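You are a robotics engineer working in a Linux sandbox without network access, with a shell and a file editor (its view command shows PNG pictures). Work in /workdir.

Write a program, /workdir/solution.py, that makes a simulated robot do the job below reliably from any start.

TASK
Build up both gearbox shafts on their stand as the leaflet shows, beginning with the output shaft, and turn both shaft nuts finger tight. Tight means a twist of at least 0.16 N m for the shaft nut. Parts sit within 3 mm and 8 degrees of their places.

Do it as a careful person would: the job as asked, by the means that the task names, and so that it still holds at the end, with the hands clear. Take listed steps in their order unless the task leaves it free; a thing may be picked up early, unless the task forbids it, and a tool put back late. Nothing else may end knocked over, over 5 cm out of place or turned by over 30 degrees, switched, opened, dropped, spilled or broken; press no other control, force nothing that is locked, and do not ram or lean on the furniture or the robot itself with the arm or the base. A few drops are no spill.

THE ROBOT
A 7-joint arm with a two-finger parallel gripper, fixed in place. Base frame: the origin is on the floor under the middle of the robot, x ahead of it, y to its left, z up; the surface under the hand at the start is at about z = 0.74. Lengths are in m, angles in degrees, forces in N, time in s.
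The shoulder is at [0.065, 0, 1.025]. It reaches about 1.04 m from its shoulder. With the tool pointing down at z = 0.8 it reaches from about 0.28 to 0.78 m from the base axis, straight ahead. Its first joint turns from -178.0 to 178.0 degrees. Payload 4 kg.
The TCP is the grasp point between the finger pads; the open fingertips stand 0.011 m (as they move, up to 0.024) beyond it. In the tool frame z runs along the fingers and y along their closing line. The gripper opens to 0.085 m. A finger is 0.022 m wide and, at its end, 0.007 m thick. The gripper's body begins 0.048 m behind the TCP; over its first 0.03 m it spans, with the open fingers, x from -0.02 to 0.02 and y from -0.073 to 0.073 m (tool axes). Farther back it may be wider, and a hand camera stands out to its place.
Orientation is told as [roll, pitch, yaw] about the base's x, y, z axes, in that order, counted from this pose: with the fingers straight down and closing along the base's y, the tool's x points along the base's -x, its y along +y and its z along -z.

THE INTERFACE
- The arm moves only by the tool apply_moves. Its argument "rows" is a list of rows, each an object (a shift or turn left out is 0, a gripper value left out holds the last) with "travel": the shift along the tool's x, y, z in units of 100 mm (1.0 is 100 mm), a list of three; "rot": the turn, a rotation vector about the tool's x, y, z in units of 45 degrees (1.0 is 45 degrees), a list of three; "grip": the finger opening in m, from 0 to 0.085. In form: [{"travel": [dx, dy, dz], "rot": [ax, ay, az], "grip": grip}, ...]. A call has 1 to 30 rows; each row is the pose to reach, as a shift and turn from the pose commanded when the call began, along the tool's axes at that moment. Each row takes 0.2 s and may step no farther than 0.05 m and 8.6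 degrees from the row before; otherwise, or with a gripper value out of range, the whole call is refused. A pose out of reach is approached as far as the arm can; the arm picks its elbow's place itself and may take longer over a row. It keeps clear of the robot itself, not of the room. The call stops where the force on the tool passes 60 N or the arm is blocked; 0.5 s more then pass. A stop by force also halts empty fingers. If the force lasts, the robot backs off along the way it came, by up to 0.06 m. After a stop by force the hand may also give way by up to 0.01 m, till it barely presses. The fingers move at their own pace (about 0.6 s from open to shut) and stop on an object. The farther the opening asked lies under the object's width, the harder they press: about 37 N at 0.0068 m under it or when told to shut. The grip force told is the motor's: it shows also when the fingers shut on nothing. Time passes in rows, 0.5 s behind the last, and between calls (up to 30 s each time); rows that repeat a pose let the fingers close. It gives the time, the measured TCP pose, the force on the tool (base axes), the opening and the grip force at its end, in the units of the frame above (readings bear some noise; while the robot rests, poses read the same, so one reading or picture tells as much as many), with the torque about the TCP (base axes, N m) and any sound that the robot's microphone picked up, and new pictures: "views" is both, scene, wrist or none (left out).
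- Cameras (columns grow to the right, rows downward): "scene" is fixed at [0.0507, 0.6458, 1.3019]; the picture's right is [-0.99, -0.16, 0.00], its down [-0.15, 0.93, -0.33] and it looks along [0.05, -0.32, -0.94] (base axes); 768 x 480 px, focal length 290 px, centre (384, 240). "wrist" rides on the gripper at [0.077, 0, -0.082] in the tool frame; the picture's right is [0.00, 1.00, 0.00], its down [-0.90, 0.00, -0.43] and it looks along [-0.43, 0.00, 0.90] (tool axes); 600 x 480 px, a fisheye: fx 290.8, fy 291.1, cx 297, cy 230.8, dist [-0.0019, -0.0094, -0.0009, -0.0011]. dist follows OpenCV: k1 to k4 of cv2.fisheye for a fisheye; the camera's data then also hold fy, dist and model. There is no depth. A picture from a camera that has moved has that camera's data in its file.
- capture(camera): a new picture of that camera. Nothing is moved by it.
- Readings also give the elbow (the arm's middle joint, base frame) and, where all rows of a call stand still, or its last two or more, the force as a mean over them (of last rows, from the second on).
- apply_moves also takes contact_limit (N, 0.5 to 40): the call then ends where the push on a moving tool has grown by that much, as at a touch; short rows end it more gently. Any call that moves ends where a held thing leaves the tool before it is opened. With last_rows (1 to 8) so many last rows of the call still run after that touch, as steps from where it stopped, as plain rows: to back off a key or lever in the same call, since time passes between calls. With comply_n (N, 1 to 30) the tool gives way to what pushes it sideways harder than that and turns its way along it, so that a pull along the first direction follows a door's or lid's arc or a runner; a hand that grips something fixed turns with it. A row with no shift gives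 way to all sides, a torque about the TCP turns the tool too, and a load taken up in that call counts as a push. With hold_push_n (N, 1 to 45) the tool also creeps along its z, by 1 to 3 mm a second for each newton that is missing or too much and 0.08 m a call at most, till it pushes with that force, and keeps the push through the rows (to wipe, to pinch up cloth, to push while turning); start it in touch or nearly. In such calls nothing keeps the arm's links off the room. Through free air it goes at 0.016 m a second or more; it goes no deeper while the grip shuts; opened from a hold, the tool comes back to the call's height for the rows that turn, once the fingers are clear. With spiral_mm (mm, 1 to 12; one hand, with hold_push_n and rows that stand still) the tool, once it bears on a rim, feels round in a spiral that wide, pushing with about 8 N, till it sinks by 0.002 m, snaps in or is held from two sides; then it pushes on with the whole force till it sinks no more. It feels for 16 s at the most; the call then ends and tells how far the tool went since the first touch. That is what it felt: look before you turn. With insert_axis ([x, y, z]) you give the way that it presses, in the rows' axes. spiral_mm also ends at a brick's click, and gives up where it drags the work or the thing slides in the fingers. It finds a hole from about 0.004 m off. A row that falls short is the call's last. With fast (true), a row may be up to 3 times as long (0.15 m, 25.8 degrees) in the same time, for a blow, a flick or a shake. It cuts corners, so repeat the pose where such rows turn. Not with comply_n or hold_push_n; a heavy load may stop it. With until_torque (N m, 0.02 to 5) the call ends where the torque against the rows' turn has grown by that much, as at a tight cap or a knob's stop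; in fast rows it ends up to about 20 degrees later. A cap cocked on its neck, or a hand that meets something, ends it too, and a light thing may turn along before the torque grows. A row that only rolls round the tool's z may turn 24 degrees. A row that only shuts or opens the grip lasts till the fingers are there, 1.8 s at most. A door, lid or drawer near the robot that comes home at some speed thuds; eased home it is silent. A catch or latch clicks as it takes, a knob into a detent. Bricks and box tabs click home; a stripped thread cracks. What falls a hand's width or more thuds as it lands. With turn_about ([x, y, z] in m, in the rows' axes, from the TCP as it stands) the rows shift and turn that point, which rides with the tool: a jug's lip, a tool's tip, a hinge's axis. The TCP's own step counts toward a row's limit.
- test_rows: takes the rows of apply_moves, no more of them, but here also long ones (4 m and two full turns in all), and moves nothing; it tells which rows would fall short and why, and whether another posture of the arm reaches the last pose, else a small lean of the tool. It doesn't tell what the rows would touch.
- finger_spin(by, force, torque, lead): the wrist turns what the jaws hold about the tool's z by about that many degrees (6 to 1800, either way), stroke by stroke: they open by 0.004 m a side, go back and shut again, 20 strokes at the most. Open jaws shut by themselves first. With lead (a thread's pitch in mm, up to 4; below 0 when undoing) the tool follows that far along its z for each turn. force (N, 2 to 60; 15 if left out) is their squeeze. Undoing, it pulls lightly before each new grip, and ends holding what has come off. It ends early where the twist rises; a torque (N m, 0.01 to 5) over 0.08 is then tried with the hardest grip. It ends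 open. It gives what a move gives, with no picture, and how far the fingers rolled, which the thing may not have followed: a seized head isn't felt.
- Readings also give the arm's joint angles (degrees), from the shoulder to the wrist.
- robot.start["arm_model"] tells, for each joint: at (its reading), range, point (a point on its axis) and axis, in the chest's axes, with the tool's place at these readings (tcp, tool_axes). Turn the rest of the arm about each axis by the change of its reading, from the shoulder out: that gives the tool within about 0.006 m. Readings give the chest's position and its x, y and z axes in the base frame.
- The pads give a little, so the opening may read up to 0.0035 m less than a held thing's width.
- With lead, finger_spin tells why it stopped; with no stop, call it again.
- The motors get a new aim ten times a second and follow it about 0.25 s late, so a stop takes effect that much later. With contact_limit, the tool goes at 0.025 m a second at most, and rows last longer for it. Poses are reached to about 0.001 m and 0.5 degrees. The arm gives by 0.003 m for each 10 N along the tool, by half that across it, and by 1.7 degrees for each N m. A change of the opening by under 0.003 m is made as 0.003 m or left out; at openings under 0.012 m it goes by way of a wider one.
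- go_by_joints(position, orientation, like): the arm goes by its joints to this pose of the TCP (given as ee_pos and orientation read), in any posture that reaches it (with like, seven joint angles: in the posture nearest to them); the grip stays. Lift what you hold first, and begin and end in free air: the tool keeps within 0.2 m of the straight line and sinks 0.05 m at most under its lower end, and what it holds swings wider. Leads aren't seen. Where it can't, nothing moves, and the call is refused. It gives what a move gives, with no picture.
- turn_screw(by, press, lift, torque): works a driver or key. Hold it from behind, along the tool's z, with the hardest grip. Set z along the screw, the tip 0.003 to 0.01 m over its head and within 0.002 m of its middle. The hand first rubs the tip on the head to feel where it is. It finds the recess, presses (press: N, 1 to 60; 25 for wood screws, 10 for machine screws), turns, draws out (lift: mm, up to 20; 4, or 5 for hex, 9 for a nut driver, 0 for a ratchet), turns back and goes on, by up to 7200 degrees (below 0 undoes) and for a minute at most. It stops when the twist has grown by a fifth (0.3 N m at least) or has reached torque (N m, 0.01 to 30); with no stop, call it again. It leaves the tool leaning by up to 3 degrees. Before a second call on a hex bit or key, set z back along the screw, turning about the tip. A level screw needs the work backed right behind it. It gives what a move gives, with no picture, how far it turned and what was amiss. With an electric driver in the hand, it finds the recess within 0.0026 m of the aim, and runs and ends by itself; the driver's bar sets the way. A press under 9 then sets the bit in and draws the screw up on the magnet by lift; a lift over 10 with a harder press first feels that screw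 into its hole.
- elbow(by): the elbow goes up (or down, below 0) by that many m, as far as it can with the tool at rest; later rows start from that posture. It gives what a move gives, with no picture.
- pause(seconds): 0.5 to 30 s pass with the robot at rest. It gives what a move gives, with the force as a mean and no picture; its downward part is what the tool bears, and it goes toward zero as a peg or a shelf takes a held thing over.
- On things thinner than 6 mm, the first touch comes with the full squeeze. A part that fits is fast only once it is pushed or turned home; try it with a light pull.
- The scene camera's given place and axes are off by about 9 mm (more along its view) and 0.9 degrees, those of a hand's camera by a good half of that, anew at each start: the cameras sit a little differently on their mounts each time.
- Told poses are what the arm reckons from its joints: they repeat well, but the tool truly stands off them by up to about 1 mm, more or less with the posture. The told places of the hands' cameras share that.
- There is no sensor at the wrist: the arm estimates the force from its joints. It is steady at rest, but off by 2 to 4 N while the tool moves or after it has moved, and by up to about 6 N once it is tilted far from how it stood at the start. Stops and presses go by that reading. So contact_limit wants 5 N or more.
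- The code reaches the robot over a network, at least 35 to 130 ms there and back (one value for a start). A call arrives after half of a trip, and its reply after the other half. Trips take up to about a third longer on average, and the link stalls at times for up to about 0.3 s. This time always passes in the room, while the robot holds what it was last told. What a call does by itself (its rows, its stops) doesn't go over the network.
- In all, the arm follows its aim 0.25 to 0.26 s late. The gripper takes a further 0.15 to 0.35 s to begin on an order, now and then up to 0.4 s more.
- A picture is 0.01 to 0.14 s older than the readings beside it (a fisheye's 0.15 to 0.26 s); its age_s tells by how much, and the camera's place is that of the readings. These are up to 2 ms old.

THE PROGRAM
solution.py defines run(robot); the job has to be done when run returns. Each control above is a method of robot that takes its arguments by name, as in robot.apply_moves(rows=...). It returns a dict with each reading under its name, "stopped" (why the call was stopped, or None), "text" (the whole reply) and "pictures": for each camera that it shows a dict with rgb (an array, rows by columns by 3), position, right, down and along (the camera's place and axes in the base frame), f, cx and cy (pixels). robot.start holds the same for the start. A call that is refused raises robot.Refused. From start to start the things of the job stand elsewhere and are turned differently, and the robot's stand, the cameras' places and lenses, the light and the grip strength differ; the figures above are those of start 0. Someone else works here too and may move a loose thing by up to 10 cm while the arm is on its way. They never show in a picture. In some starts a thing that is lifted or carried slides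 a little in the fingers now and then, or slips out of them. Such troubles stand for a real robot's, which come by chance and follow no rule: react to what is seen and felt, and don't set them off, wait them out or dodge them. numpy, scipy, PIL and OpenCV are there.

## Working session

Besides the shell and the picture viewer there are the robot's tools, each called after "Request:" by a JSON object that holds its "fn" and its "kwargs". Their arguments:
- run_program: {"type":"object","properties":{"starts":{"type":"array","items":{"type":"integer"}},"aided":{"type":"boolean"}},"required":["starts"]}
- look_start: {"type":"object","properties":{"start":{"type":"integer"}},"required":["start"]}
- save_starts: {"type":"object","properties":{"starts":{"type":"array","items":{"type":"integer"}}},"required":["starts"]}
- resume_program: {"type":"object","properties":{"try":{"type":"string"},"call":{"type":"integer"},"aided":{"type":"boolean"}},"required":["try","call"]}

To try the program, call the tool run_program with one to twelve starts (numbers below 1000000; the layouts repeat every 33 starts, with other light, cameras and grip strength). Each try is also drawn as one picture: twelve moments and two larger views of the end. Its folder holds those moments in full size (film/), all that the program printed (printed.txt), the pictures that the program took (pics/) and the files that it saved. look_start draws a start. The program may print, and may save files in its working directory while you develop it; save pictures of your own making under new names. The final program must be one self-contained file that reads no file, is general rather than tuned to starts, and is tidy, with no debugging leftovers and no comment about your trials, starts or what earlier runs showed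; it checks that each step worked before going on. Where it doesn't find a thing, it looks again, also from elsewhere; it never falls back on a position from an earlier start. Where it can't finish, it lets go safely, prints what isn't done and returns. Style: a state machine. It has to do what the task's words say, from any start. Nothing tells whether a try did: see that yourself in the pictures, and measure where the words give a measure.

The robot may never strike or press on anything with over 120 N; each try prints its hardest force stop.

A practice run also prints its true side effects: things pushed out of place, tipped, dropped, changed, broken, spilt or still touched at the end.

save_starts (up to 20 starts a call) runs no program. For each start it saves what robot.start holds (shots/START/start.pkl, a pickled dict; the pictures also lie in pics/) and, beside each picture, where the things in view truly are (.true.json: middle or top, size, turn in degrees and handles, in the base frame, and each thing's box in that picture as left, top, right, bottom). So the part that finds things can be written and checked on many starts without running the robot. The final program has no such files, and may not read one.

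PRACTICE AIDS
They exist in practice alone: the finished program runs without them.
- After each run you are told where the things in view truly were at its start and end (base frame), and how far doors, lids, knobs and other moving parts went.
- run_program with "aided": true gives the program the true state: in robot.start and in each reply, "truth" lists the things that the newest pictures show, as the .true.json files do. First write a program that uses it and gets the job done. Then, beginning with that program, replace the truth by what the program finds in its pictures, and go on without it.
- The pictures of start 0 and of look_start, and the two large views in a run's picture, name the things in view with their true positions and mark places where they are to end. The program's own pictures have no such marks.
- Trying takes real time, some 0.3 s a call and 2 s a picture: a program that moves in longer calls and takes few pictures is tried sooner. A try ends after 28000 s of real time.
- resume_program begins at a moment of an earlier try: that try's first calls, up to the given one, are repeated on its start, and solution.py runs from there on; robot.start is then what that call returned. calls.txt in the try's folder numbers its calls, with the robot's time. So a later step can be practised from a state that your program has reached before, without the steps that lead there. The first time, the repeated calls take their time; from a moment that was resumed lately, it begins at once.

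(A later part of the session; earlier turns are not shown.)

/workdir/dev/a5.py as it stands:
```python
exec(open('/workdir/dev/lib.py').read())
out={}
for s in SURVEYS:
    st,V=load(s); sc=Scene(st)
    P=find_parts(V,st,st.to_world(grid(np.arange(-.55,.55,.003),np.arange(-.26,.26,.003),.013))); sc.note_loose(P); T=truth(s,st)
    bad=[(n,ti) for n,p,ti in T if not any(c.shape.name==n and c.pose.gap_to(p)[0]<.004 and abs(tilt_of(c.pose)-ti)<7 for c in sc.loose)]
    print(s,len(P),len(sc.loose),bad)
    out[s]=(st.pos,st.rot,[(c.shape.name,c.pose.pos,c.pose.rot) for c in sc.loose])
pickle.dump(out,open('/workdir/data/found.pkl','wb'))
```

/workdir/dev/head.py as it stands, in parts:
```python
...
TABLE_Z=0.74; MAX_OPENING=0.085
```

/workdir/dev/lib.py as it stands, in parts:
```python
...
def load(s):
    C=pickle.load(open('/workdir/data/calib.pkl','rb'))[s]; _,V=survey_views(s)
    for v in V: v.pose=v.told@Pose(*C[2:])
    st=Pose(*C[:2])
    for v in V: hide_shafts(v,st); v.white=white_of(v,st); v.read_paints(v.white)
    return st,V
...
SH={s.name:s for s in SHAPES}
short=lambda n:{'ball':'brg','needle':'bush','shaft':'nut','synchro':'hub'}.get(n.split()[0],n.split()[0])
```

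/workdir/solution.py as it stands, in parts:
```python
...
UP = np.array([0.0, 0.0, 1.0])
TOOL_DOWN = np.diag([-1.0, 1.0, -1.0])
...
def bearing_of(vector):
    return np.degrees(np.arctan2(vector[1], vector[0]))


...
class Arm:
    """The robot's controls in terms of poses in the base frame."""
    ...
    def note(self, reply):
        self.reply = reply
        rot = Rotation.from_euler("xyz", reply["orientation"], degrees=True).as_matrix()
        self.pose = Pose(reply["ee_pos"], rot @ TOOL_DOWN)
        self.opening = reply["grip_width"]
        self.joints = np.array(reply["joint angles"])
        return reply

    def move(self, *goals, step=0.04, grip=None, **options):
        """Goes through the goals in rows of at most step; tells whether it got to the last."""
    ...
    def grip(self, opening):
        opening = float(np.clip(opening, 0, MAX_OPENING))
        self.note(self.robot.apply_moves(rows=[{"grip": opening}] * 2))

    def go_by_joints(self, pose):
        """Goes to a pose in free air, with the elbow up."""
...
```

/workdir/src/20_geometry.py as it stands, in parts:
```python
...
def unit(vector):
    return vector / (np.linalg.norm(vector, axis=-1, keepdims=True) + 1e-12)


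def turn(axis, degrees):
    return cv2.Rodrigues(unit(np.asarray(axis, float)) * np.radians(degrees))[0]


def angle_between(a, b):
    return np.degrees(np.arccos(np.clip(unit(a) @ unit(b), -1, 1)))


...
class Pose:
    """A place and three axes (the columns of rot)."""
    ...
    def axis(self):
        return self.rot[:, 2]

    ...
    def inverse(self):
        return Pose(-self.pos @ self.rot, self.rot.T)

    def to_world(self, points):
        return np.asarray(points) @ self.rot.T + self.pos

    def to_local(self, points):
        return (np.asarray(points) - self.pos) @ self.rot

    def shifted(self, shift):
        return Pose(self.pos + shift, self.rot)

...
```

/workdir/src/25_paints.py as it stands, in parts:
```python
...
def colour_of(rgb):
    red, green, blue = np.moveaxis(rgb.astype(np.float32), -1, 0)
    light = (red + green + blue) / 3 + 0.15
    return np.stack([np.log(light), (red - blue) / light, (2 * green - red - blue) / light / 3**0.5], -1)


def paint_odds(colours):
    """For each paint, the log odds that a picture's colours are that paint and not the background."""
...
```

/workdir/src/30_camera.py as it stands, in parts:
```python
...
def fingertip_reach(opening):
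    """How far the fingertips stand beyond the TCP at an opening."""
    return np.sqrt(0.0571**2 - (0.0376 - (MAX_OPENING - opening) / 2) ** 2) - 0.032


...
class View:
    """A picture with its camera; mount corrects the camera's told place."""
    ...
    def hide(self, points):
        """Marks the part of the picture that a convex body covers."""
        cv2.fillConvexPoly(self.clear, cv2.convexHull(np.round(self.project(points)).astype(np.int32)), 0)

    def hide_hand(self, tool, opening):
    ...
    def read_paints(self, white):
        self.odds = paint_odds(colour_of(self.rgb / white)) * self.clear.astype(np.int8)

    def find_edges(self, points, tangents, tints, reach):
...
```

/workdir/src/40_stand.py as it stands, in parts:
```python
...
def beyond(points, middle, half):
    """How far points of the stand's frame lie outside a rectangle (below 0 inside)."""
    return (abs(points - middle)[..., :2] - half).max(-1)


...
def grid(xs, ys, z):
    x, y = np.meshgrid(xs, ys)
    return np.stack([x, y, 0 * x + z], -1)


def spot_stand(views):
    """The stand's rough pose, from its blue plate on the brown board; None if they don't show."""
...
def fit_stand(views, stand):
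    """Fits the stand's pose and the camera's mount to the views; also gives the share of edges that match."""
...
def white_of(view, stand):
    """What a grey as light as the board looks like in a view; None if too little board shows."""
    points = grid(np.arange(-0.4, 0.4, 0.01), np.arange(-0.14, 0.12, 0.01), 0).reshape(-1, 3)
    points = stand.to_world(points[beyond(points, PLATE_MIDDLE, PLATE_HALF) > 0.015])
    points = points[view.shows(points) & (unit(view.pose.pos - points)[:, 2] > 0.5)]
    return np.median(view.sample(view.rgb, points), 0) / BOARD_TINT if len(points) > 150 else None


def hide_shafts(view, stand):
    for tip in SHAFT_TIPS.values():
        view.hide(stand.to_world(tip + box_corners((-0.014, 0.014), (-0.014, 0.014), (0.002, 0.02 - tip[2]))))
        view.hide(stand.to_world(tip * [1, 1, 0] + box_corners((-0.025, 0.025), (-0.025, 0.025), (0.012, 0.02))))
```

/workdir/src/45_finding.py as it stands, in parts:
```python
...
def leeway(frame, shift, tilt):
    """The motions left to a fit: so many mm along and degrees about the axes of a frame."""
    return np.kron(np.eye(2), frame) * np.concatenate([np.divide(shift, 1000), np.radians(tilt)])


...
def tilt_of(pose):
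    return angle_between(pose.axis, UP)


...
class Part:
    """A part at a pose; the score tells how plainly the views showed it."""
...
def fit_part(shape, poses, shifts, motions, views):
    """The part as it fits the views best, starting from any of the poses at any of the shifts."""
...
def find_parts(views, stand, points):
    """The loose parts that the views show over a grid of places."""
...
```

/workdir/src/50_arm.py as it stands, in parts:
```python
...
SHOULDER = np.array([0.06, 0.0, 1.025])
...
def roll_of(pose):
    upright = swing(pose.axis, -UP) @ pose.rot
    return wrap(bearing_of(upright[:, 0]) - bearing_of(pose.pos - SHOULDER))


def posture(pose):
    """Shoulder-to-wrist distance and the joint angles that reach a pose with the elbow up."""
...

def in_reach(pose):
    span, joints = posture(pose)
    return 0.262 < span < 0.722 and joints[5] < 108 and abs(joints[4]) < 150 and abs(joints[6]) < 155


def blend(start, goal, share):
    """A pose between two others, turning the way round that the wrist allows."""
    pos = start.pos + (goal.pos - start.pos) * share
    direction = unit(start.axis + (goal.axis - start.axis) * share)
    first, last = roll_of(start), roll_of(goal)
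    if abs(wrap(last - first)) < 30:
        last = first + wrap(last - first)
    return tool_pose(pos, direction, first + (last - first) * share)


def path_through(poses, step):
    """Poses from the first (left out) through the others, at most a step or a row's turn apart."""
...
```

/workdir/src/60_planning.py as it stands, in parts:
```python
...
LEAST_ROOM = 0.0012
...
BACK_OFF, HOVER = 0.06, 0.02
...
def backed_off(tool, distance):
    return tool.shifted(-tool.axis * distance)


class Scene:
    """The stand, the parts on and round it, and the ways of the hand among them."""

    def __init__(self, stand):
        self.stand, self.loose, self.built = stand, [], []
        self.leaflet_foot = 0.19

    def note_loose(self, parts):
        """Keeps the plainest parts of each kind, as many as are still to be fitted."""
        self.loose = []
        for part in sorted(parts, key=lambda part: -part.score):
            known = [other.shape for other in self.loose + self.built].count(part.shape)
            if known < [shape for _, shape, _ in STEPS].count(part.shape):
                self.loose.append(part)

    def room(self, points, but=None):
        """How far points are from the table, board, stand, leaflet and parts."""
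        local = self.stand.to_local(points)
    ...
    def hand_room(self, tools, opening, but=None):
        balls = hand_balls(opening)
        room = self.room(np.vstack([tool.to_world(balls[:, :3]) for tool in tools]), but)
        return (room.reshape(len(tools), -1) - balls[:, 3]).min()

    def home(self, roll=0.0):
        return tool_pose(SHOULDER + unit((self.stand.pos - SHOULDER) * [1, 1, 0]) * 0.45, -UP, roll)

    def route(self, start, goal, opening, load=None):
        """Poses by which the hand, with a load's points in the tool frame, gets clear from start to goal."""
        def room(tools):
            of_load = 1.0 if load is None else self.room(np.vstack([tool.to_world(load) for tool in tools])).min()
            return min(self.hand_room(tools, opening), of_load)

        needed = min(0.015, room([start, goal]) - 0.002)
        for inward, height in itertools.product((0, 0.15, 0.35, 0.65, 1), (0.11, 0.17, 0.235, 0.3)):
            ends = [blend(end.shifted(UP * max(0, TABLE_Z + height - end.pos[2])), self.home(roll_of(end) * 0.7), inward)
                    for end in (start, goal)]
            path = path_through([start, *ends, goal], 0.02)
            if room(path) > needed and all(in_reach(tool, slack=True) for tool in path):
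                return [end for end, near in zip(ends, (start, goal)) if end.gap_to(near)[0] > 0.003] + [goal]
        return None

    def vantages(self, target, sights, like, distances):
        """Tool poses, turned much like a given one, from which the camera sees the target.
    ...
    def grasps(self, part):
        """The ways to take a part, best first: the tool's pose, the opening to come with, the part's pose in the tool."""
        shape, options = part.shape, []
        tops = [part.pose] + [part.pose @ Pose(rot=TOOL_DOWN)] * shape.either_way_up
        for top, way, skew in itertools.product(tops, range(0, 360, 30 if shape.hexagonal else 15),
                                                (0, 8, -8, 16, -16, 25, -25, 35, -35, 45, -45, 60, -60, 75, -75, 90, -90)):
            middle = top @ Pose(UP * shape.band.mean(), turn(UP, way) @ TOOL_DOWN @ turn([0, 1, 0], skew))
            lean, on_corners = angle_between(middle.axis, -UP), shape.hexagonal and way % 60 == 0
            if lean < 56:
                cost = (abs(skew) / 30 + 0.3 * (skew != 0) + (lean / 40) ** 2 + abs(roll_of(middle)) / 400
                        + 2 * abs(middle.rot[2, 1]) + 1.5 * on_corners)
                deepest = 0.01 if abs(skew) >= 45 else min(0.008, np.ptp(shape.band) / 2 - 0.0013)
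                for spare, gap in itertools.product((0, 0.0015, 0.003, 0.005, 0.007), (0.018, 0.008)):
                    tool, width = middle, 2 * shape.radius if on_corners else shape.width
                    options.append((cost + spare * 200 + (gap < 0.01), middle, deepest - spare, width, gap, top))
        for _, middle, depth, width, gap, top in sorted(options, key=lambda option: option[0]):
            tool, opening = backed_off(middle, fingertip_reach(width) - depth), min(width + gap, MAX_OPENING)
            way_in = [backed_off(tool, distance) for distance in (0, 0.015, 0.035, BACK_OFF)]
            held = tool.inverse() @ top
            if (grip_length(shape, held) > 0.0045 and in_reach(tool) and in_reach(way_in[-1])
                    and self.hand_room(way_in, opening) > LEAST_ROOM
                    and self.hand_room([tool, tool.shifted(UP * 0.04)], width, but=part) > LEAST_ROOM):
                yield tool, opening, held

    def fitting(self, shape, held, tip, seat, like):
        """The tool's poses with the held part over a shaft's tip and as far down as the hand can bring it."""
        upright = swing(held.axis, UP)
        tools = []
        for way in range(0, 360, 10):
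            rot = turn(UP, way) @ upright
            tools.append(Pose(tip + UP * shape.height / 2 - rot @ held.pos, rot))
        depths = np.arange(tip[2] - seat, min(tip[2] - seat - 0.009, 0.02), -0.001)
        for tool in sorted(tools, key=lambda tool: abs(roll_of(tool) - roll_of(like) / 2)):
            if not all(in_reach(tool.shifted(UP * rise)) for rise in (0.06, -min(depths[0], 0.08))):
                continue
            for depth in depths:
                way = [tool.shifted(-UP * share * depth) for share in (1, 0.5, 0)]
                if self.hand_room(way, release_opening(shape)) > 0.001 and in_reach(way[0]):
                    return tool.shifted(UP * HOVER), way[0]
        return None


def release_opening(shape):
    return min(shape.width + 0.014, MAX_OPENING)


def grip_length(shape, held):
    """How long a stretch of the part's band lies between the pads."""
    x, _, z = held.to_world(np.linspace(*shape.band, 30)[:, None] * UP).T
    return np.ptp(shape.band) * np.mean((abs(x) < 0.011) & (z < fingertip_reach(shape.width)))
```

View /workdir/pics/m.png

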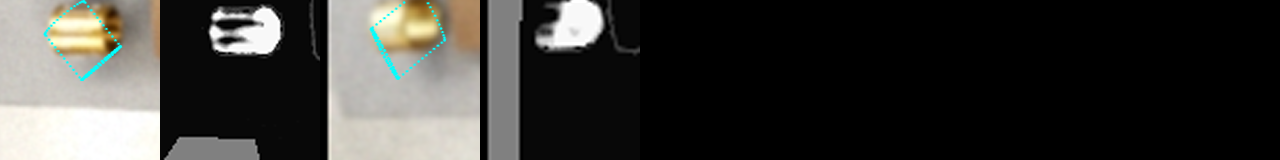

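```bash
cd /workdir; python - <<'EOF'
p='/workdir/src/30_camera.py'; s=open(p).read()
s=s.replace('''        self.odds = paint_odds(colour_of(self.rgb / white)) * self.clear.astype(np.int8)
''','''        """Works out the paints' odds; what is hidden counts for nothing, and glare against none."""
        self.odds = paint_odds(colour_of(self.rgb / white)) * self.clear.astype(np.int8)
        glare = self.rgb.max(2) > 235
        self.odds[:, glare] = np.maximum(self.odds[:, glare], 0)
''')
open(p,'w').write(s)
p='/workdir/src/50_arm.py'; s=open(p).read()
a=s.index('def in_reach'); b=s.index('def blend')
s=s[:a]+'''def in_reach(pose, slack=False):
    """Whether the arm reaches a pose with some margin (a smaller one with slack, for poses on the way)."""
    span, joints = posture(pose)
    return (0.262 - 0.003 * slack < span < 0.722 + 0.004 * slack
            and (abs(joints[4:]) < np.array([150, 108, 155]) + 4 * slack).all())


'''+s[b:]
open(p,'w').write(s)
EOF
python dev/a5.py
cat > dev/a7.py <<'EOF'
exec(open('/workdir/dev/lib.py').read())
F=pickle.load(open('/workdir/data/found.pkl','rb'))
for s,(p,R,L) in F.items():
    st=Pose(p,R); sc=Scene(st); sc.note_loose([Part(SH[n],Pose(p,R)) for n,p,R in L]); t0=time.time()
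    sc.leaflet_foot=max([.19]+[st.to_local(c.pose.pos)[1]+c.shape.radius+.005 for c in sc.loose])
    cur=sc.home()
    for shaft,sh,seat in STEPS:
        part=[c for c in sc.loose if c.shape is sh][0]; tip=st.to_world(SHAFT_TIPS[shaft]); seat=BOARD_Z+seat/1000; t=time.time(); fit=None; n=0
        for tool,op,held in sc.grasps(part):
            fit=sc.fitting(sh,held,tip,seat,tool); n+=1
            if fit or n>20: break
        tag='%d %-6s %s r%.2f tilt %.0f'%(s,short(sh.name),st.to_local(part.pose.pos)[:2].round(2),np.hypot(*(part.pose.pos-SHOULDER)[:2]),tilt_of(part.pose))
        if not fit: print(tag,'NO PLAN',n)
        else:
            va=sc.vantages(part.pose.pos,[(22,-20),(8,20)],tool,(.17,.22,.28))
            pre=backed_off(tool,BACK_OFF)
            r=[bool(va) and sc.route(cur,va[0],.085),bool(va) and sc.route(va[1],pre,op)]
        sc.loose.remove(part)
        if fit:
            r.append(sc.route(tool.shifted(UP*.04),fit[0],sh.width,held.to_world(sh.hull[::5])))
            v2=sc.vantages(tip*[1,1,0]+UP*(seat+sh.height),[(36,0)],fit[0],(.17,.21,.25,.3))
            r.append(bool(v2) and sc.route(fit[0],v2[0],.085))
            sk=angle_between(held.axis,-UP)
            if sk>1 or not all(r) or s==0: print(tag,'skew %.0f lean %.0f roll %.0f>%.0f grip %.1f op %.0f fall %.0f'%(sk,angle_between(tool.axis,-UP),roll_of(tool),roll_of(fit[0]),grip_length(sh,held)*1e3,(op-sh.width)*1e3,((fit[1]@held).pos[2]-sh.height/2-seat)*1e3),[len(x) if x else x for x in r],'%.1fs'%(time.time()-t)); 
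            cur=v2[0] if v2 else fit[0]
        sc.built.append(Part(sh,Pose(tip*[1,1,0]+UP*(seat+sh.height/2))))
    print(s,'time',round(time.time()-t0,1))
EOF
python dev/a7.py
```

```text
0 18 18 []
1 19 18 []
4 19 18 []
6 18 18 []
9 18 18 []
13 18 18 []
17 18 18 []
21 19 18 []
30 18 18 []
31 18 18 []
0 brg    [0.25 0.04] r0.59 tilt 0 skew 0 lean 0 roll 3>2 grip 13.5 op 18 fall 70 [2, 3, 3, 1] 0.1s
0 bush   [-0.22 -0.16] r0.45 tilt 0 skew 0 lean 0 roll -7>-8 grip 25.2 op 18 fall 43 [3, 3, 3, 1] 0.1s
0 green  [-0.19  0.07] r0.64 tilt 0 skew 0 lean 0 roll 7>2 grip 8.7 op 18 fall 34 [2, 2, 2, 1] 0.1s
0 baulk  [-0.28 -0.13] r0.52 tilt 0 skew 0 lean 0 roll 4>2 grip 7.1 op 18 fall 25 [3, 3, 3, 1] 0.1s
0 hub    [-0.33 -0.04] r0.62 tilt 0 skew 0 lean 0 roll 6>2 grip 14.4 op 18 fall 17 [2, 3, 3, 1] 0.1s
0 baulk  [-0.42 -0.04] r0.67 tilt 0 skew 0 lean 0 roll -0>2 grip 7.1 op 18 fall 0 [3, 3, 3, 1] 0.1s
0 bush   [-0.32  0.05] r0.69 tilt 0 skew 0 lean 0 roll -3>2 grip 25.2 op 18 fall 0 [2, 3, 3, 1] 0.1s
0 orange [-0.39  0.1 ] r0.77 tilt 0 skew 16 lean 16 roll -6>0 grip 16.8 op 12 fall 0 [2, 3, 3, 1] 0.1s
0 brg    [ 0.11 -0.13] r0.39 tilt 0 skew 0 lean 0 roll -7>-8 grip 13.5 op 18 fall 0 [3, 3, 3, 1] 0.1s
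0 nut    [ 0.43 -0.13] r0.54 tilt 34 skew 16 lean 19 roll -66>-30 grip 12.6 op 18 fall 0 [2, 3, 2, 1] 0.1s
0 brg    [-0.09 -0.17] r0.38 tilt 0 skew 0 lean 0 roll 7>7 grip 13.5 op 18 fall 59 [2, 3, 3, 1] 0.1s
0 yellow [ 0.28 -0.14] r0.44 tilt 0 skew 0 lean 0 roll 0>-3 grip 16.2 op 18 fall 43 [3, 3, 3, 1] 0.1s
0 spacer [ 0.21 -0.2 ] r0.35 tilt 38 skew 25 lean 13 roll 26>35 grip 11.7 op 18 fall 18 [3, 3, 3, 1] 0.1s
0 red    [0.02 0.12] r0.64 tilt 0 skew 0 lean 0 roll -4>-3 grip 16.2 op 18 fall 10 [2, 3, 3, 1] 0.1s
0 spacer [ 0.03 -0.15] r0.37 tilt 0 skew 0 lean 0 roll -4>-3 grip 14.4 op 18 fall 0 [2, 3, 3, 1] 0.1s
0 blue   [ 0.37 -0.01] r0.59 tilt 0 skew 0 lean 0 roll 1>-3 grip 16.2 op 18 fall 0 [3, 3, 2, 1] 0.1s
0 brg    [-0.17 -0.08] r0.50 tilt 0 skew 0 lean 0 roll 2>-3 grip 13.5 op 18 fall 0 [3, 3, 3, 1] 0.1s
0 nut    [ 0.36 -0.12] r0.50 tilt 0 skew 0 lean 0 roll -2>-3 grip 12.6 op 18 fall 0 [2, 3, 2, 1] 0.1s
0 time 2.0
1 bush   [-0.27 -0.22] r0.40 tilt 90 skew 60 lean 30 roll -30>-52 grip 24.0 op 18 fall 36 [3, 3, 3, 1] 0.2s
1 bush   [-0.46 -0.17] r0.56 tilt 90 skew 60 lean 30 roll 44>88 grip 24.0 op 18 fall 1 [3, 3, 3, 1] 0.1s
1 orange [-0.32  0.15] r0.75 tilt 21 skew 35 lean 14 roll -21>-11 grip 18.0 op 12 fall 0 [2, 3, 3, 1] 0.1s
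1 brg    [-0.    0.14] r0.70 tilt 18 skew 25 lean 7 roll 4>3 grip 14.0 op 18 fall 0 [1, 2, 3, 1] 0.1s
1 nut    [0.4 0.1] r0.79 tilt 0 skew 16 lean 16 roll 18>13 grip 9.8 op 18 fall 0 [2, 3, 3, 1] 0.1s
1 time 2.0
4 baulk  [-0.27  0.14] r0.79 tilt 17 skew 35 lean 18 roll -23>-9 grip 7.7 op 18 fall 0 [1, 2, 3, 1] 0.1s
4 bush   [-0.46 -0.04] r0.74 tilt 90 skew 60 lean 30 roll 48>90 grip 24.0 op 18 fall 1 [3, 3, 2, 1] 0.1s
4 orange [-0.4   0.15] r0.86 tilt 19 skew 45 lean 27 roll -18>-19 grip 18.0 op 12 fall 0 [1, 2, 3, 1] 0.2s
4 yellow [ 0.18 -0.2 ] r0.42 tilt 29 skew 8 lean 21 roll 21>14 grip 16.8 op 18 fall 43 [3, 3, 3, 1] 0.1s
4 spacer [0.43 0.08] r0.77 tilt 36 skew 35 lean 18 roll -35>-16 grip 16.0 op 18 fall 0 [3, 3, 3, 1] 0.2s
4 blue   [ 0.04 -0.2 ] r0.39 tilt 23 skew 16 lean 7 roll 1>34 grip 15.0 op 18 fall 0 [2, 3, 3, 1] 0.1s
4 brg    [ 0.42 -0.1 ] r0.62 tilt 27 skew 8 lean 19 roll -51>-26 grip 13.5 op 18 fall 0 [3, 3, 2, 1] 0.1s
4 time 2.3
6 bush   [-0.31  0.17] r0.74 tilt 90 skew 60 lean 30 roll -33>-77 grip 24.0 op 18 fall 73 [1, 2, 2, 1] 0.1s
6 nut    [0.16 0.15] r0.67 tilt 0 skew 8 lean 8 roll 27>12 grip 11.7 op 13 fall 0 [1, 2, 3, 1] 0.3s
6 yellow [0.43 0.03] r0.68 tilt 21 skew 16 lean 14 roll -8>-3 grip 16.8 op 18 fall 45 [2, 3, 2, 1] 0.1s
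6 spacer [0.35 0.14] r0.72 tilt 40 skew 45 lean 19 roll 4>-44 grip 16.0 op 18 fall 35 [2, 3, 3, 1] 0.2s
6 nut    [0.42 0.11] r0.74 tilt 41 skew 35 lean 30 roll -14>-3 grip 7.9 op 18 fall 0 [2, 3, 2, 1] 0.1s
6 time 2.2
9 bush   [-0.3   0.17] r0.80 tilt 90 skew 60 lean 30 roll -18>85 grip 24.0 op 18 fall 0 [2, 3, 3, 1] 0.2s
9 orange [-0.44  0.07] r0.76 tilt 24 skew 25 lean 12 roll 32>17 grip 17.4 op 12 fall 0 [3, 3, 3, 1] 0.2s
9 nut    [0.1  0.11] r0.72 tilt 0 skew 8 lean 8 roll 19>7 grip 11.2 op 18 fall 0 [1, 3, 3, 1] 0.1s
9 brg    [0.42 0.11] r0.84 tilt 0 skew 25 lean 25 roll -27>-10 grip 11.0 op 18 fall 54 [2, 2, 3, 1] 0.3s
9 yellow [0.35 0.  ] r0.71 tilt 0 skew 8 lean 8 roll 4>-0 grip 15.0 op 18 fall 42 [2, 3, 3, 1] 0.1s
9 spacer [0.18 0.15] r0.77 tilt 27 skew 45 lean 19 roll 15>20 grip 16.0 op 18 fall 12 [1, 2, 3, 1] 0.2s
9 time 2.3
13 green  [-0.19  0.1 ] r0.73 tilt 0 skew 8 lean 8 roll -6>-8 grip 8.7 op 18 fall 34 [2, 2, 3, 1] 0.1s
13 baulk  [-0.42 -0.15] r0.75 tilt 24 skew 35 lean 19 roll 1>2 grip 7.7 op 18 fall 0 [3, 3, 3, 1] 0.1s
13 bush   [-0.06  0.17] r0.73 tilt 90 skew 75 lean 15 roll -28>91 grip 21.6 op 18 fall 0 [2, 2, 3, 1] 0.2s
13 orange [-0.41  0.08] r0.87 tilt 0 skew 35 lean 35 roll -3>2 grip 18.0 op 12 fall 0 [2, 3, 3, 1] 0.2s
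13 blue   [ 0.12 -0.2 ] r0.32 tilt 19 skew 8 lean 11 roll -21>-15 grip 15.0 op 18 fall 0 [2, 3, 3, 1] 0.1s
13 brg    [ 0.28 -0.19] r0.30 tilt 26 skew 25 lean 12 roll 35>35 grip 14.0 op 18 fall 0 [3, 3, 2, 1] 0.1s
13 time 2.2
17 bush   [-0.07  0.11] r0.73 tilt 0 skew 8 lean 8 roll 4>6 grip 26.4 op 18 fall 44 [2, 3, None, 1] 0.2s
17 bush   [-0.32  0.17] r0.87 tilt 90 skew 35 lean 55 roll -29>-83 grip 27.6 op 18 fall 16 [2, 2, 3, 1] 0.1s
17 orange [-0.44  0.06] r0.83 tilt 26 skew 45 lean 25 roll 27>16 grip 18.0 op 12 fall 0 [3, 3, 2, 1] 0.2s
17 nut    [0.27 0.1 ] r0.72 tilt 0 skew 8 lean 8 roll -28>-11 grip 11.2 op 18 fall 0 [2, 3, 3, 1] 0.1s
17 time 2.3
21 brg    [-0.01  0.14] r0.70 tilt 18 skew 25 lean 7 roll -5>0 grip 14.0 op 18 fall 77 [2, 3, 3, 1] 0.1s
21 green  [-0.43  0.14] r0.84 tilt 18 NO PLAN 0
21 orange [-0.3   0.11] r0.74 tilt 0 skew 8 lean 8 roll 2>0 grip 16.8 op 12 fall 0 [2, 3, 3, 1] 0.1s
21 brg    [ 0.08 -0.19] r0.36 tilt 26 skew 16 lean 10 roll 4>4 grip 12.0 op 18 fall 60 [2, 3, 3, 1] 0.1s
21 yellow [0.4  0.14] r0.77 tilt 29 skew 45 lean 16 roll 27>35 grip 13.2 op 18 fall 8 [2, 3, 2, 1] 0.2s
21 spacer [0.35 0.14] r0.75 tilt 35 skew 60 lean 25 roll 21>65 grip 16.0 op 18 fall 0 [3, 3, 3, 1] 0.2s
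21 red    [0.09 0.14] r0.69 tilt 23 skew 25 lean 6 roll -11>-6 grip 17.4 op 18 fall 17 [3, 3, 3, 1] 0.1s
21 time 2.4
30 bush   [-0.29  0.1 ] r0.76 tilt 0 skew 8 lean 8 roll 1>-4 grip 26.4 op 18 fall 44 [2, 3, 3, 1] 0.1s
30 green  [-0.17  0.14] r0.75 tilt 22 skew 35 lean 13 roll -20>-15 grip 7.7 op 18 fall 0 [2, 2, 3, 1] 0.1s
30 bush   [-0.45 -0.17] r0.67 tilt 90 skew 60 lean 30 roll 40>84 grip 24.0 op 18 fall 1 [3, 3, 3, 1] 0.1s
30 orange [-0.43  0.14] r0.87 tilt 19 skew 60 lean 41 roll 10>46 grip 18.0 op 12 fall 0 [1, 2, 2, 1] 0.2s
30 brg    [ 0.17 -0.2 ] r0.38 tilt 22 skew 8 lean 14 roll 14>9 grip 13.5 op 18 fall 59 [2, 3, 2, 1] 0.1s
30 blue   [ 0.05 -0.2 ] r0.37 tilt 20 skew 8 lean 12 roll -6>-1 grip 16.8 op 18 fall 0 [2, 3, 3, 1] 0.1s
30 time 2.3
31 hub    [-0.41  0.14] r0.87 tilt 28 skew 60 lean 33 roll -8>-50 grip 16.0 op 18 fall 0 [1, 2, 3, 1] 0.2s
31 orange [-0.3   0.07] r0.76 tilt 0 skew 8 lean 8 roll 0>1 grip 16.8 op 12 fall 0 [2, 3, 3, 1] 0.1s
31 spacer [0.37 0.14] r0.78 tilt 32 skew 45 lean 13 roll 19>24 grip 16.0 op 8 fall 10 [1, 2, 3, 1] 0.2s
31 red    [ 0.13 -0.19] r0.39 tilt 27 skew 16 lean 11 roll 7>34 grip 16.8 op 18 fall 12 [2, 3, 3, 1] 0.1s
31 spacer [ 0.4 -0.2] r0.50 tilt 43 skew 16 lean 27 roll 42>33 grip 14.9 op 18 fall 0 [3, 3, 3, 1] 0.1s
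31 time 2.3
```

```bash
cd /workdir; python - <<'EOF'
p='/workdir/src/60_planning.py'; s=open(p).read()
a=s.index("                deepest = 0.01"); b=s.index("    def fitting")
s=s[:a]+'''                deepest = 0.01 if abs(skew) >= 45 else min(0.008, np.ptp(shape.band) / 2 - 0.0013)
                width = 2 * shape.radius if on_corners else shape.width
                for short, aside, gap in itertools.product((0, 0.0015, 0.003, 0.005, 0.007),
                                                           (0, 0.004, 0.007) if skew else [0], (0.018, 0.008)):
                    place = (-aside * np.sign(skew), 0, deepest - short - fingertip_reach(width))
                    options.append((cost + short * 200 + aside * 120 + (gap < 0.01), top, middle, place, width, gap))
        for _, top, middle, place, width, gap in sorted(options, key=lambda option: option[0]):
            tool, opening = middle @ Pose(place), min(width + gap, MAX_OPENING)
            way_in = [backed_off(tool, distance) for distance in (0, 0.015, 0.035, BACK_OFF)]
            held = tool.inverse() @ top
            if (grip_length(shape, held) > 0.0045 and all(map(in_reach, (lifted(tool), tool, way_in[-1])))
                    and self.hand_room([tool, lifted(tool)], width, but=part) > LEAST_ROOM
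                    and self.hand_room([tool], 2 * shape.radius + 0.003 if shape.hexagonal else width + 0.003) > LEAST_ROOM
                    and self.hand_room(way_in, opening) > LEAST_ROOM):
                yield tool, opening, held

'''+s[b:]
s=s.replace('''class Scene:''','''def lifted(tool):
    return tool.shifted(unit(UP - tool.axis) * 0.045)


class Scene:''')
open(p,'w').write(s)
p='/workdir/dev/a7.py'; s=open(p).read()
s=s.replace("tool.shifted(UP*.04)","lifted(tool)").replace("if sk>1 or not all(r) or s==0: print(tag,","if abs(held.to_world(UP*sh.band.mean())[0])>.001 or not all(r): print(tag,held.to_world(UP*sh.band.mean())[0].round(4),held.axis[0].round(2),")
open(p,'w').write(s)
EOF
python dev/a7.py
```

```text
0 time 2.4
1 time 2.5
4 time 2.8
6 time 3.0
9 time 2.8
13 time 2.5
17 bush   [-0.07  0.11] r0.73 tilt 0 0.0 0.14 skew 8 lean 8 roll 4>6 grip 26.4 op 18 fall 44 [2, 3, None, 1] 0.3s
17 time 2.7
21 green  [-0.43  0.14] r0.84 tilt 18 NO PLAN 0
21 time 3.7
30 green  [-0.17  0.14] r0.75 tilt 22 NO PLAN 0
30 time 4.1
31 time 2.9
```

```bash
cd /workdir; sed -i 's/place = (-aside \* np.sign(skew)/place = (aside * np.sign(skew)/' src/60_planning.py; python - <<'EOF'
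p='/workdir/dev/a7.py'; s=open(p).read()
s=s.replace("            v2=sc.vant","""            if not r[-1]:
                for inward,height in itertools.product((0,.15,.35),(.235,.3)):
                    ends = [blend(end.shifted(UP * max(0, TABLE_Z + height - end.pos[2])), sc.home(roll_of(end) * 0.7), inward) for end in (lifted(tool),fit[0])]
                    path=path_through([lifted(tool),*ends,fit[0]],.02); print(inward,height,max(posture(p)[0] for p in path),sc.hand_room(path,sh.width),sc.room(np.vstack([(p@held).to_world(sh.hull) for p in path])).min())
            v2=sc.vant""")
open(p,'w').write(s)
EOF
python dev/a7.py
```

```text
0 time 2.5
1 time 2.5
4 time 2.9
6 nut    [0.16 0.15] r0.67 tilt 0 -0.004 0.14 skew 8 lean 8 roll -3>2 grip 11.2 op 18 fall 0 [1, 2, 3, 1] 0.1s
6 spacer [0.35 0.14] r0.72 tilt 40 -0.007 0.71 skew 45 lean 5 roll 27>38 grip 13.3 op 18 fall 12 [2, 3, 3, 1] 0.2s
6 time 2.6
9 time 3.0
13 time 2.8
0 0.235 0.7276596639705191 0.00985003145134089 0.019999999999255558
0 0.3 0.7530746242835609 0.009850031451381094 0.019999999999255558
0.15 0.235 0.6983023970260546 0.005624807075439497 0.019999999999255558
0.15 0.3 0.7211077718048314 0.00676436059007246 0.019999999999255558
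0.35 0.235 0.6849214621904589 0.002077960130725462 0.014602959342869093
0.35 0.3 0.6864016173493077 0.0033374124812991512 0.019999999999255558
17 bush   [-0.07  0.11] r0.73 tilt 0 0.0 0.14 skew 8 lean 8 roll 4>6 grip 26.4 op 18 fall 44 [2, 3, None, 1] 0.3s
17 time 3.0
21 green  [-0.43  0.14] r0.84 tilt 18 NO PLAN 0
21 yellow [0.4  0.14] r0.77 tilt 29 -0.007 0.71 skew 45 lean 16 roll 27>35 grip 14.4 op 18 fall 4 [2, 3, 3, 1] 0.3s
21 spacer [0.35 0.14] r0.75 tilt 35 -0.004 0.71 skew 45 lean 11 roll 21>35 grip 16.0 op 18 fall 0 [3, 3, 3, 1] 0.2s
21 time 3.7
30 green  [-0.17  0.14] r0.75 tilt 22 -0.004 0.57 skew 35 lean 13 roll -20>-15 grip 5.7 op 18 fall 0 [2, 2, 2, 1] 0.3s
30 time 3.1
31 spacer [0.37 0.14] r0.78 tilt 32 -0.004 0.71 skew 45 lean 13 roll 19>24 grip 16.0 op 18 fall 6 [1, 2, 3, 1] 0.2s
31 time 2.9
```

```bash
cd /workdir; python - <<'EOF'
p='/workdir/src/60_planning.py'; s=open(p).read()
s=s.replace('''        needed = min(0.015, room([start, goal]) - 0.002)
        for inward, height in itertools.product((0, 0.15, 0.35, 0.65, 1), (0.11, 0.17, 0.235, 0.3)):
''','''        margins = np.minimum((0.015, 0.004), room([start, goal]) - 0.002)
        for needed, inward, height in itertools.product(margins, (0, 0.07, 0.18, 0.35, 0.65, 1), (0.11, 0.17, 0.235, 0.3)):
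''')
open(p,'w').write(s)
EOF
cat > dev/a8.py <<'EOF'
exec(open('/workdir/dev/lib.py').read())
p,R,L=pickle.load(open('/workdir/data/found.pkl','rb'))[21]
st=Pose(p,R); sc=Scene(st); sc.note_loose([Part(SH[n],Pose(p,R)) for n,p,R in L]); part=[c for c in sc.loose if c.shape is GREEN_GEAR][0]; sh=part.shape
for way in range(0,360,15):
  for skew in (25,-25,35,-35,45,-45):
    m=part.pose@Pose(UP*sh.band.mean(),turn(UP,way)@TOOL_DOWN@turn([0,1,0],skew))
    for d,a in((.0007,.007),(.0037,.007)):
      t=m@Pose((a*np.sign(skew),0,d-fingertip_reach(sh.width)))
      if posture(t)[0]<.73: print(way,skew,d,'%.3f %.3f'%(posture(t)[0],posture(lifted(t))[0]),posture(t)[1][4:].round(),'%.4f %.4f %.4f'%(grip_length(sh,t.inverse()@part.pose),sc.hand_room([t],sh.width+.003),sc.hand_room([t],sh.width,but=part)))
EOF
python dev/a8.py
```

```text
0 -45 0.0007 0.702 0.696 [  -5.   47. -165.] 0.0060 0.0027 0.0260
0 -45 0.0037 0.704 0.697 [  -5.   48. -165.] 0.0100 0.0006 0.0270
15 -45 0.0007 0.724 0.720 [ -18.   61. -144.] 0.0060 0.0027 0.0251
15 -45 0.0037 0.725 0.720 [ -18.   61. -145.] 0.0100 0.0006 0.0263
150 45 0.0007 0.717 0.711 [ 26.  57. -34.] 0.0060 0.0027 0.0242
150 45 0.0037 0.718 0.712 [ 26.  57. -34.] 0.0100 0.0006 0.0216
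165 45 0.0007 0.700 0.693 [ 13.  46. -12.] 0.0060 0.0027 0.0223
165 45 0.0037 0.701 0.695 [ 13.  47. -12.] 0.0100 0.0006 0.0216
180 45 0.0007 0.702 0.696 [-5. 47. 15.] 0.0060 0.0027 0.0260
180 45 0.0037 0.704 0.697 [-5. 48. 15.] 0.0100 0.0006 0.0270
195 45 0.0007 0.724 0.720 [-18.  61.  36.] 0.0060 0.0027 0.0251
195 45 0.0037 0.725 0.720 [-18.  61.  35.] 0.0100 0.0006 0.0263
330 -45 0.0007 0.717 0.711 [ 26.  57. 146.] 0.0060 0.0027 0.0242
330 -45 0.0037 0.718 0.712 [ 26.  57. 146.] 0.0100 0.0006 0.0216
345 -45 0.0007 0.700 0.693 [ 13.  46. 168.] 0.0060 0.0027 0.0223
345 -45 0.0037 0.701 0.695 [ 13.  47. 168.] 0.0100 0.0006 0.0216
```

```bash
cd /workdir; sed -i 's/deepest = 0.01 if abs(skew) >= 45/deepest = 0.01 if abs(skew) >= 60/' src/60_planning.py; python dev/a7.py | grep -v time
python - <<'EOF'
p='/workdir/src/30_camera.py'; s=open(p).read()
open(p,'w').write(s)
EOF
cat > src/70_job.py <<'EOF'


# ---------------------------------------------------------------- the job

SQUEEZE = 0.01
NUT_PITCH, NUT_TORQUE, NUT_START = 1.5, 0.25, 0.005
SEAT_TOLERANCE = 0.003
STAND_SIGHTS = [((0, 0, 0.09), 0, 0.237), ((0, 0, 0.09), 180, 0.237)]
BOARD_SIGHTS = [((x, y, 0), 90, 0.33) for x, y in ((-0.32, -0.14), (-0.32, 0.09), (0, 0.09), (0.32, 0.09), (0.32, -0.14), (0, -0.15))]


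class Stuck(Exception):
    """The job can't go on."""


class Job:
    """The state machine: each state is a method that returns the next one."""

    def __init__(self, robot):
        self.robot, self.arm = robot, Arm(robot)
        self.mount, self.white, self.scene = Pose(), np.full(3, 100.0), None
        self.step, self.tries = 0, {}
        self.part = self.grasp = self.held = self.squeezed_to = self.low = None

    # ---- what the present step is about

    @property
    def shape(self):
        return STEPS[self.step][1]

    @property
    def tip(self):
        return self.scene.stand.to_world(SHAFT_TIPS[STEPS[self.step][0]])

    @property
    def seat(self):
        return BOARD_Z + STEPS[self.step][2] / 1000

    def on_shaft(self, foot):
        return Pose(self.tip * [1, 1, 0] + UP * (foot + self.shape.height / 2))

    def count_try(self, what, limit):
        self.tries[what] = self.tries.get(what, 0) + 1
        if self.tries[what] > limit:
            raise Stuck(f"could not {what}")
        return self.tries[what]

    # ---- moving and looking

    def holding(self):
        return self.held is not None and self.arm.opening > self.squeezed_to + 0.003

    def go(self, goal, opening=None):
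        """Goes to a pose by a clear way; tells whether it got there."""
        load = self.held.to_world(self.shape.hull[::5]) if self.holding() else None
        route = self.scene.route(self.arm.pose, goal, opening or self.arm.opening, load)
        return route is not None and self.arm.move(*route, grip=opening, step=0.04 if load is None else 0.03)

    def picture(self):
        self.arm.note(self.robot.pause(seconds=0.5))
        view = View(self.robot.capture(camera="wrist")["pictures"]["wrist"], self.mount)
        view.hide_hand(self.arm.pose, self.arm.opening)
        return view

    def look_at(self, target, sights, like, distances):
        return [self.picture() for tool in self.scene.vantages(target, sights, like, distances) if self.go(tool, MAX_OPENING)]

    def look_round(self, sights, twist=0):
        stand, views = self.scene.stand, []
        for place, camera_side, distance in sights:
            like = Pose(stand.to_world(place), stand.rot @ turn(UP, camera_side + twist + 180) @ TOOL_DOWN)
            views += self.look_at(like.pos, [(10, 0)], like, [distance, distance + 0.04])
        return views

    def read_paints(self, views, without_shafts=False):
        for view in views:
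            if without_shafts:
                hide_shafts(view, self.scene.stand)
                for part in self.scene.built:
                    view.hide(part.pose.to_world(part.shape.hull * 1.08))
            white = white_of(view, self.scene.stand)
            self.white = self.white if white is None else white
            view.read_paints(self.white)
        return views

    def note_parts(self, views, middle=(0, 0, 0), half=(0.55, 0.26)):
        """Replaces what is known of the loose parts in a rectangle of the stand's frame by what the views show."""
        scene, stand = self.scene, self.scene.stand
        points = grid(*(centre + np.arange(-reach, reach, 0.003) for centre, reach in zip(middle, half)), 0.013)
        found = find_parts(self.read_paints(views, without_shafts=True), stand, stand.to_world(points))
        scene.note_loose(found + [part for part in scene.loose if beyond(stand.to_local(part.pose.pos), middle, half) > 0
                                  and not any(map(part.overlaps, found))])
        return found

    def plan_grasp(self, part):
        for tool, opening, held in itertools.islice(self.scene.grasps(part), 30):
            if self.scene.fitting(self.shape, held, self.tip, self.seat, tool):
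                return tool, opening, held
        return None

    # ---- the states

    def find_stand(self):
        self.count_try("find the stand", 3)
        self.arm.move(self.arm.pose.shifted(UP * max(0, 1.08 - self.arm.pose.pos[2])), grip=MAX_OPENING)
        stand = spot_stand([View(self.robot.capture(camera="scene")["pictures"]["scene"]), self.picture()])
        if stand is None:
            return self.find_stand
        self.scene = Scene(stand)
        if not self.arm.go_by_joints(self.scene.home().shifted(UP * 0.055)):
            return self.find_stand
        views = self.look_round(STAND_SIGHTS + BOARD_SIGHTS)
        self.scene.stand, self.mount, matching = fit_stand(views, stand)
        if matching < 0.6:
            return self.find_stand
        self.note_parts(views)
        return self.choose

    def survey(self):
        twist = (0, 60, -60, 0, 90)[self.count_try(f"find the {self.shape.name}", 5) - 1]
        self.note_parts(self.look_round(BOARD_SIGHTS, twist))
        return self.choose

    def choose(self):
        parts = [part for part in self.scene.loose if part.shape is self.shape]
        if not parts:
            return self.survey
        self.part = min(parts, key=lambda part: np.linalg.norm(part.pose.pos - self.tip))
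        return self.inspect

    def inspect(self):
        self.count_try(f"make out the {self.shape.name}", 8)
        grasp, place = self.plan_grasp(self.part), self.part.pose.pos
        views = self.look_at(place, [(8, 22), (22, -18)], grasp[0] if grasp else self.scene.home(), (0.17, 0.22, 0.28, 0.34))
        found = self.note_parts(views, self.scene.stand.to_local(place), (0.13, 0.13))
        found = [part for part in found if part.shape is self.shape and part in self.scene.loose]
        if not found:
            return self.survey
        self.part = min(found, key=lambda part: np.linalg.norm(part.pose.pos - place))
        if np.linalg.norm(self.part.pose.pos - place) > 0.025:
            return self.inspect
        self.grasp = self.plan_grasp(self.part)
        return self.pick if self.grasp else self.inspect

    def pick(self):
        self.count_try(f"pick up the {self.shape.name}", 6)
        tool, opening, held = self.grasp
        if not (self.go(backed_off(tool, BACK_OFF), opening) and self.arm.move(tool, step=0.005, contact_limit=10)):
            self.arm.move(backed_off(self.arm.pose, 0.04))
            return self.inspect
        self.held, self.squeezed_to = held, self.shape.width - SQUEEZE
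        self.arm.grip(self.squeezed_to)
        if not self.holding() or self.arm.opening > opening - 0.004:
            self.let_go(opening)
            self.arm.move(backed_off(tool, BACK_OFF))
            return self.inspect
        self.arm.move(lifted(tool), step=0.012)
        return self.carry

    def let_go(self, opening):
        self.arm.grip(opening)
        self.held = None

    def plan_fitting(self):
        foot = self.tip[2] - NUT_START - 0.003 if self.shape is NUT else self.seat
        return self.scene.fitting(self.shape, self.held, self.tip, foot, self.grasp[0])

    def carry(self):
        self.scene.loose = [part for part in self.scene.loose if part is not self.part]
        if not self.holding():
            return self.recover
        self.count_try(f"bring the {self.shape.name} to its shaft", 10)
        fitting = self.plan_fitting()
        if not fitting:
            raise Stuck("no way")
        return self.aim if self.go(fitting[0]) and self.holding() else self.carry

    def aim(self):
        views, tool = self.read_paints([self.picture()]), self.arm.pose
        part = fit_part(self.shape, [tool @ self.held], np.zeros((1, 3)), leeway(tool.rot, (0.7, 0.2, 0.3), (0.2, 0.5, 0.5)), views)
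        self.seen = part
        return self.thread

    def thread(self):
        hover, low = self.plan_fitting()
        self.arm.move(hover.shifted(UP * (0.006 - HOVER)))
        self.arm.move(low, step=0.005, contact_limit=9)
        if self.holding() and self.arm.pose.pos[2] > low.pos[2] + (0.005 if self.shape is NUT else 0.003):
            self.arm.note(self.robot.apply_moves(rows=[{}] * 5, hold_push_n=10, spiral_mm=4, insert_axis=(-UP @ self.arm.pose.rot).tolist()))
        self.low = self.arm.pose
        self.let_go(release_opening(self.shape))
        self.arm.move(Pose([*self.low.pos[:2], hover.pos[2]], self.low.rot), step=0.015)
        return self.check_seat

    def check_seat(self):
        shape = self.shape
        foot = self.tip[2] - NUT_START if shape is NUT and "tighten" not in self.tries else self.seat
        place = self.on_shaft(foot)
        views = self.read_paints(self.look_at(place.pos, [(36, 0)], self.arm.pose, (0.15, 0.19, 0.23, 0.28)))
        rises = np.arange(-0.006, self.tip[2] - foot + 0.002, 0.001)[:, None] * UP
        poses = [place @ Pose(rot=turn(UP, spin)) for spin in range(0, 60 if shape.hexagonal else 1, 10)]
        self.seen = fit_part(shape, poses, rises, leeway(np.eye(3), (0.2, 0.2, 3), (1, 1, 15)), views)
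        if shape is NUT and "tighten" not in self.tries:
            return self.tighten
        self.scene.built.append(Part(shape, place))
        self.step, self.tries = self.step + 1, {}
        return self.choose if self.step < len(STEPS) else None

    def tighten(self):
        self.count_try("tighten", 3)
        place = self.on_shaft(self.tip[2] - NUT_START).pos + UP * (fingertip_reach(NUT.width) - 0.004)
        tools = [Pose(place, turn(UP, bearing_of(self.seen.pose.rot[:, 0]) + way) @ TOOL_DOWN) for way in range(30, 360, 60)]
        tool = min(tools, key=lambda tool: abs(roll_of(tool)))
        self.go(backed_off(tool, 0.03), release_opening(NUT))
        self.arm.move(tool, step=0.005, contact_limit=9)
        for _ in range(4):
            reply = self.arm.note(self.robot.finger_spin(by=1800, lead=NUT_PITCH, torque=NUT_TORQUE))
            if reply["stopped"]:
                break
        self.arm.grip(release_opening(NUT))
        self.arm.move(backed_off(self.arm.pose, 0.04))
        return self.check_seat

    def recover(self):
        self.held = None
        return self.survey

    def clear_hands(self):
        self.go(self.scene.home(), MAX_OPENING)


def run(robot):
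    job = Job(robot)
    state = job.find_stand
    try:
        while state:
            state = state()
    except Stuck as trouble:
        print("Not done:", trouble)
    job.clear_hands()
EOF
cat > dev/logger.py <<'EOF'


# ======== development logger (not part of the final program)
import pickle, time, traceback
_L = open('log.txt', 'w'); _P = open('views.pkl', 'wb'); _J = {}
np.set_printoptions(suppress=True, linewidth=200, precision=4)
def log(*a):
    print(*a, file=_L, flush=True)
class _Spy:
    def __init__(s, r): s._r = r
    def __getattr__(s, n):
        f = getattr(s._r, n)
        if n in ('start', 'Refused'): return f
        def g(**k):
            d = f(**k)
            if n == 'capture': _J['pic'] = d
            elif d.get('stopped') or 'out of reach' in d['text'] or n == 'finger_spin' or 'hold_push_n' in k or 'contact_limit' in k or any('sound' in x or 'heard' in x for x in d):
                extra = {x: d[x] for x in d if x not in ('text','pictures','truth','time_s','ee_pos','orientation','contact_force','moment','grip_width','grip_force','joint angles','elbow','chest position','chest axes','stopped')}
                log('     ', n, [x for x in k if x != 'rows'], 't', d['time_s'], 'z', d['ee_pos'][2], 'F', d['contact_force'], 'w', d['grip_width'], d['grip_force'], (d['stopped'] or '')[:150], extra or '')
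            return d
        return g
def _wrap(name):
    f = getattr(Job, name)
    def g(self):
        _J['state'] = name; t = time.process_time(); step = self.step; shape = self.shape; seat = self.seat; held = self.held
        nxt = f(self); msg = ''
        if name == 'inspect' and self.grasp and nxt.__name__ == 'pick':
            tool, op, h = self.grasp; p = self.part
            msg = '%s tilt %.0f s%.1f q%.2f e%.2f skew %.0f lean %.0f roll %.0f grip %.1f' % (p.pose.pos, tilt_of(p.pose), p.score, p.quality, p.support, angle_between(h.axis, -UP), angle_between(tool.axis, -UP), roll_of(tool), grip_length(shape, h) * 1e3)
        if name == 'pick': msg = 'w %.4f' % self.arm.opening
        if name in ('find_stand', 'survey') and self.scene: msg = 'loose %d' % len(self.scene.loose)
        T = [t for t in _J.get('pic', {}).get('truth', []) if t['name'] == shape.name]
        if name == 'aim' and getattr(self, 'seen', None):
            tool = _J['tool']; p = self.seen; h = tool.inverse() @ p.pose
            msg = 'fit %s ax %s q%.2f e%.2f' % (((h.pos - held.pos) * 1e3).round(1), np.degrees(np.cross(held.axis, h.axis)).round(1), p.quality, p.support)
            if T:
                T = min(T, key=lambda t: np.linalg.norm(t['centre'] - p.pose.pos)); msg += ' true %s tilt %s' % (((tool.to_local(T['centre']) - held.pos) * 1e3).round(1), T['tilt'])
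        if name == 'check_seat' and getattr(self, 'seen', None):
            p = self.seen; msg = 'over seat %.1f tilt %.0f q%.2f e%.2f' % ((p.pose.pos[2] - shape.height / 2 - seat) * 1e3, tilt_of(p.pose), p.quality, p.support)
            if T:
                T = min(T, key=lambda t: np.linalg.norm(t['centre'] - p.pose.pos)); msg += ' true %.1f tilt %s' % ((T['centre'][2] - shape.height / 2 - seat) * 1e3, T['tilt'])
        log('%2d %-10s %-8s t%.0f cpu%.1f' % (step, name, shape.name[:8], self.arm.reply['time_s'], time.process_time() - t), msg, '->', nxt and nxt.__name__)
        return nxt
    g.__name__ = name; setattr(Job, name, g)
for _n in ('find_stand', 'survey', 'inspect', 'pick', 'carry', 'aim', 'thread', 'release', 'check_seat', 'tighten', 'recover', 'set_down', 'regrip'):
    if hasattr(Job, _n): _wrap(_n)
_picture = Job.picture
def _pic(self):
    v = _picture(self); d = _J['pic']; p = dict(d['pictures']['wrist']); p['rgb'] = cv2.imencode('.jpg', np.asarray(p['rgb'], np.uint8), [cv2.IMWRITE_JPEG_QUALITY, 98, cv2.IMWRITE_JPEG_SAMPLING_FACTOR, cv2.IMWRITE_JPEG_SAMPLING_FACTOR_444])[1]
    P = lambda x: x and (x.pos, x.rot); _J['tool'] = self.arm.pose
    pickle.dump(dict(pic=p, truth=d.get('truth'), state=_J.get('state'), step=self.step, tool=P(self.arm.pose), opening=self.arm.opening, mount=P(self.mount), held=P(self.held), t=self.arm.reply['time_s'],
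                     stand=self.scene and P(self.scene.stand), part=self.part and P(self.part.pose), white=self.white,
                     loose=self.scene and [(c.shape.name, *P(c.pose), c.score) for c in self.scene.loose]), _P); _P.flush()
    return v
Job.picture = _pic
_run = run
def run(robot):
    cv2.setNumThreads(1)
    try: _run(_Spy(robot))
    except Exception:
        log(traceback.format_exc()); print(traceback.format_exc()[-400:])
    log('cpu', time.process_time())
EOF
cat > build.sh <<'EOF'
#!/bin/bash
# ./build.sh            final program;  ./build.sh dev [extra.py]  with the logger
cd /workdir; cat src/*.py > solution.py
if [ "$1" = dev ]; then cat $2 dev/logger.py >> solution.py; fi
python -m py_compile solution.py && wc -l solution.py
EOF
chmod +x build.sh; python - <<'EOF'
p='/workdir/src/60_planning.py'; s=open(p).read()
s=s.replace('''                self.loose.append(part)
''','''                self.loose.append(part)
                far_side = self.stand.to_local(part.pose.to_world(part.shape.hull))[:, 1].max()
                self.leaflet_foot = max(self.leaflet_foot, far_side + 0.005)
''')
open(p,'w').write(s)
EOF
./build.sh dev; df -h /workdir | tail -1
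```

```text
6 nut    [0.16 0.15] r0.67 tilt 0 -0.004 0.14 skew 8 lean 8 roll -3>2 grip 11.2 op 18 fall 0 [1, 2, 3, 1] 0.1s
21 green  [-0.43  0.14] r0.84 tilt 18 -0.007 0.71 skew 45 lean 27 roll 11>21 grip 8.0 op 18 fall 27 [1, 1, 3, 1] 0.5s
21 yellow [0.4  0.14] r0.77 tilt 29 -0.004 0.71 skew 45 lean 16 roll 27>35 grip 18.0 op 18 fall 6 [2, 3, 2, 1] 0.2s
21 spacer [0.35 0.14] r0.75 tilt 35 -0.004 0.71 skew 45 lean 11 roll 21>35 grip 16.0 op 18 fall 0 [3, 3, 3, 1] 0.2s
30 green  [-0.17  0.14] r0.75 tilt 22 -0.004 0.57 skew 35 lean 13 roll -20>-15 grip 5.7 op 18 fall 0 [2, 2, 2, 1] 0.3s
31 spacer [0.37 0.14] r0.78 tilt 32 -0.004 0.71 skew 45 lean 13 roll 19>24 grip 16.0 op 18 fall 5 [1, 2, 3, 1] 0.2s
1237 solution.py
/dev/vda        252G  1.8G   80G   3% /
```

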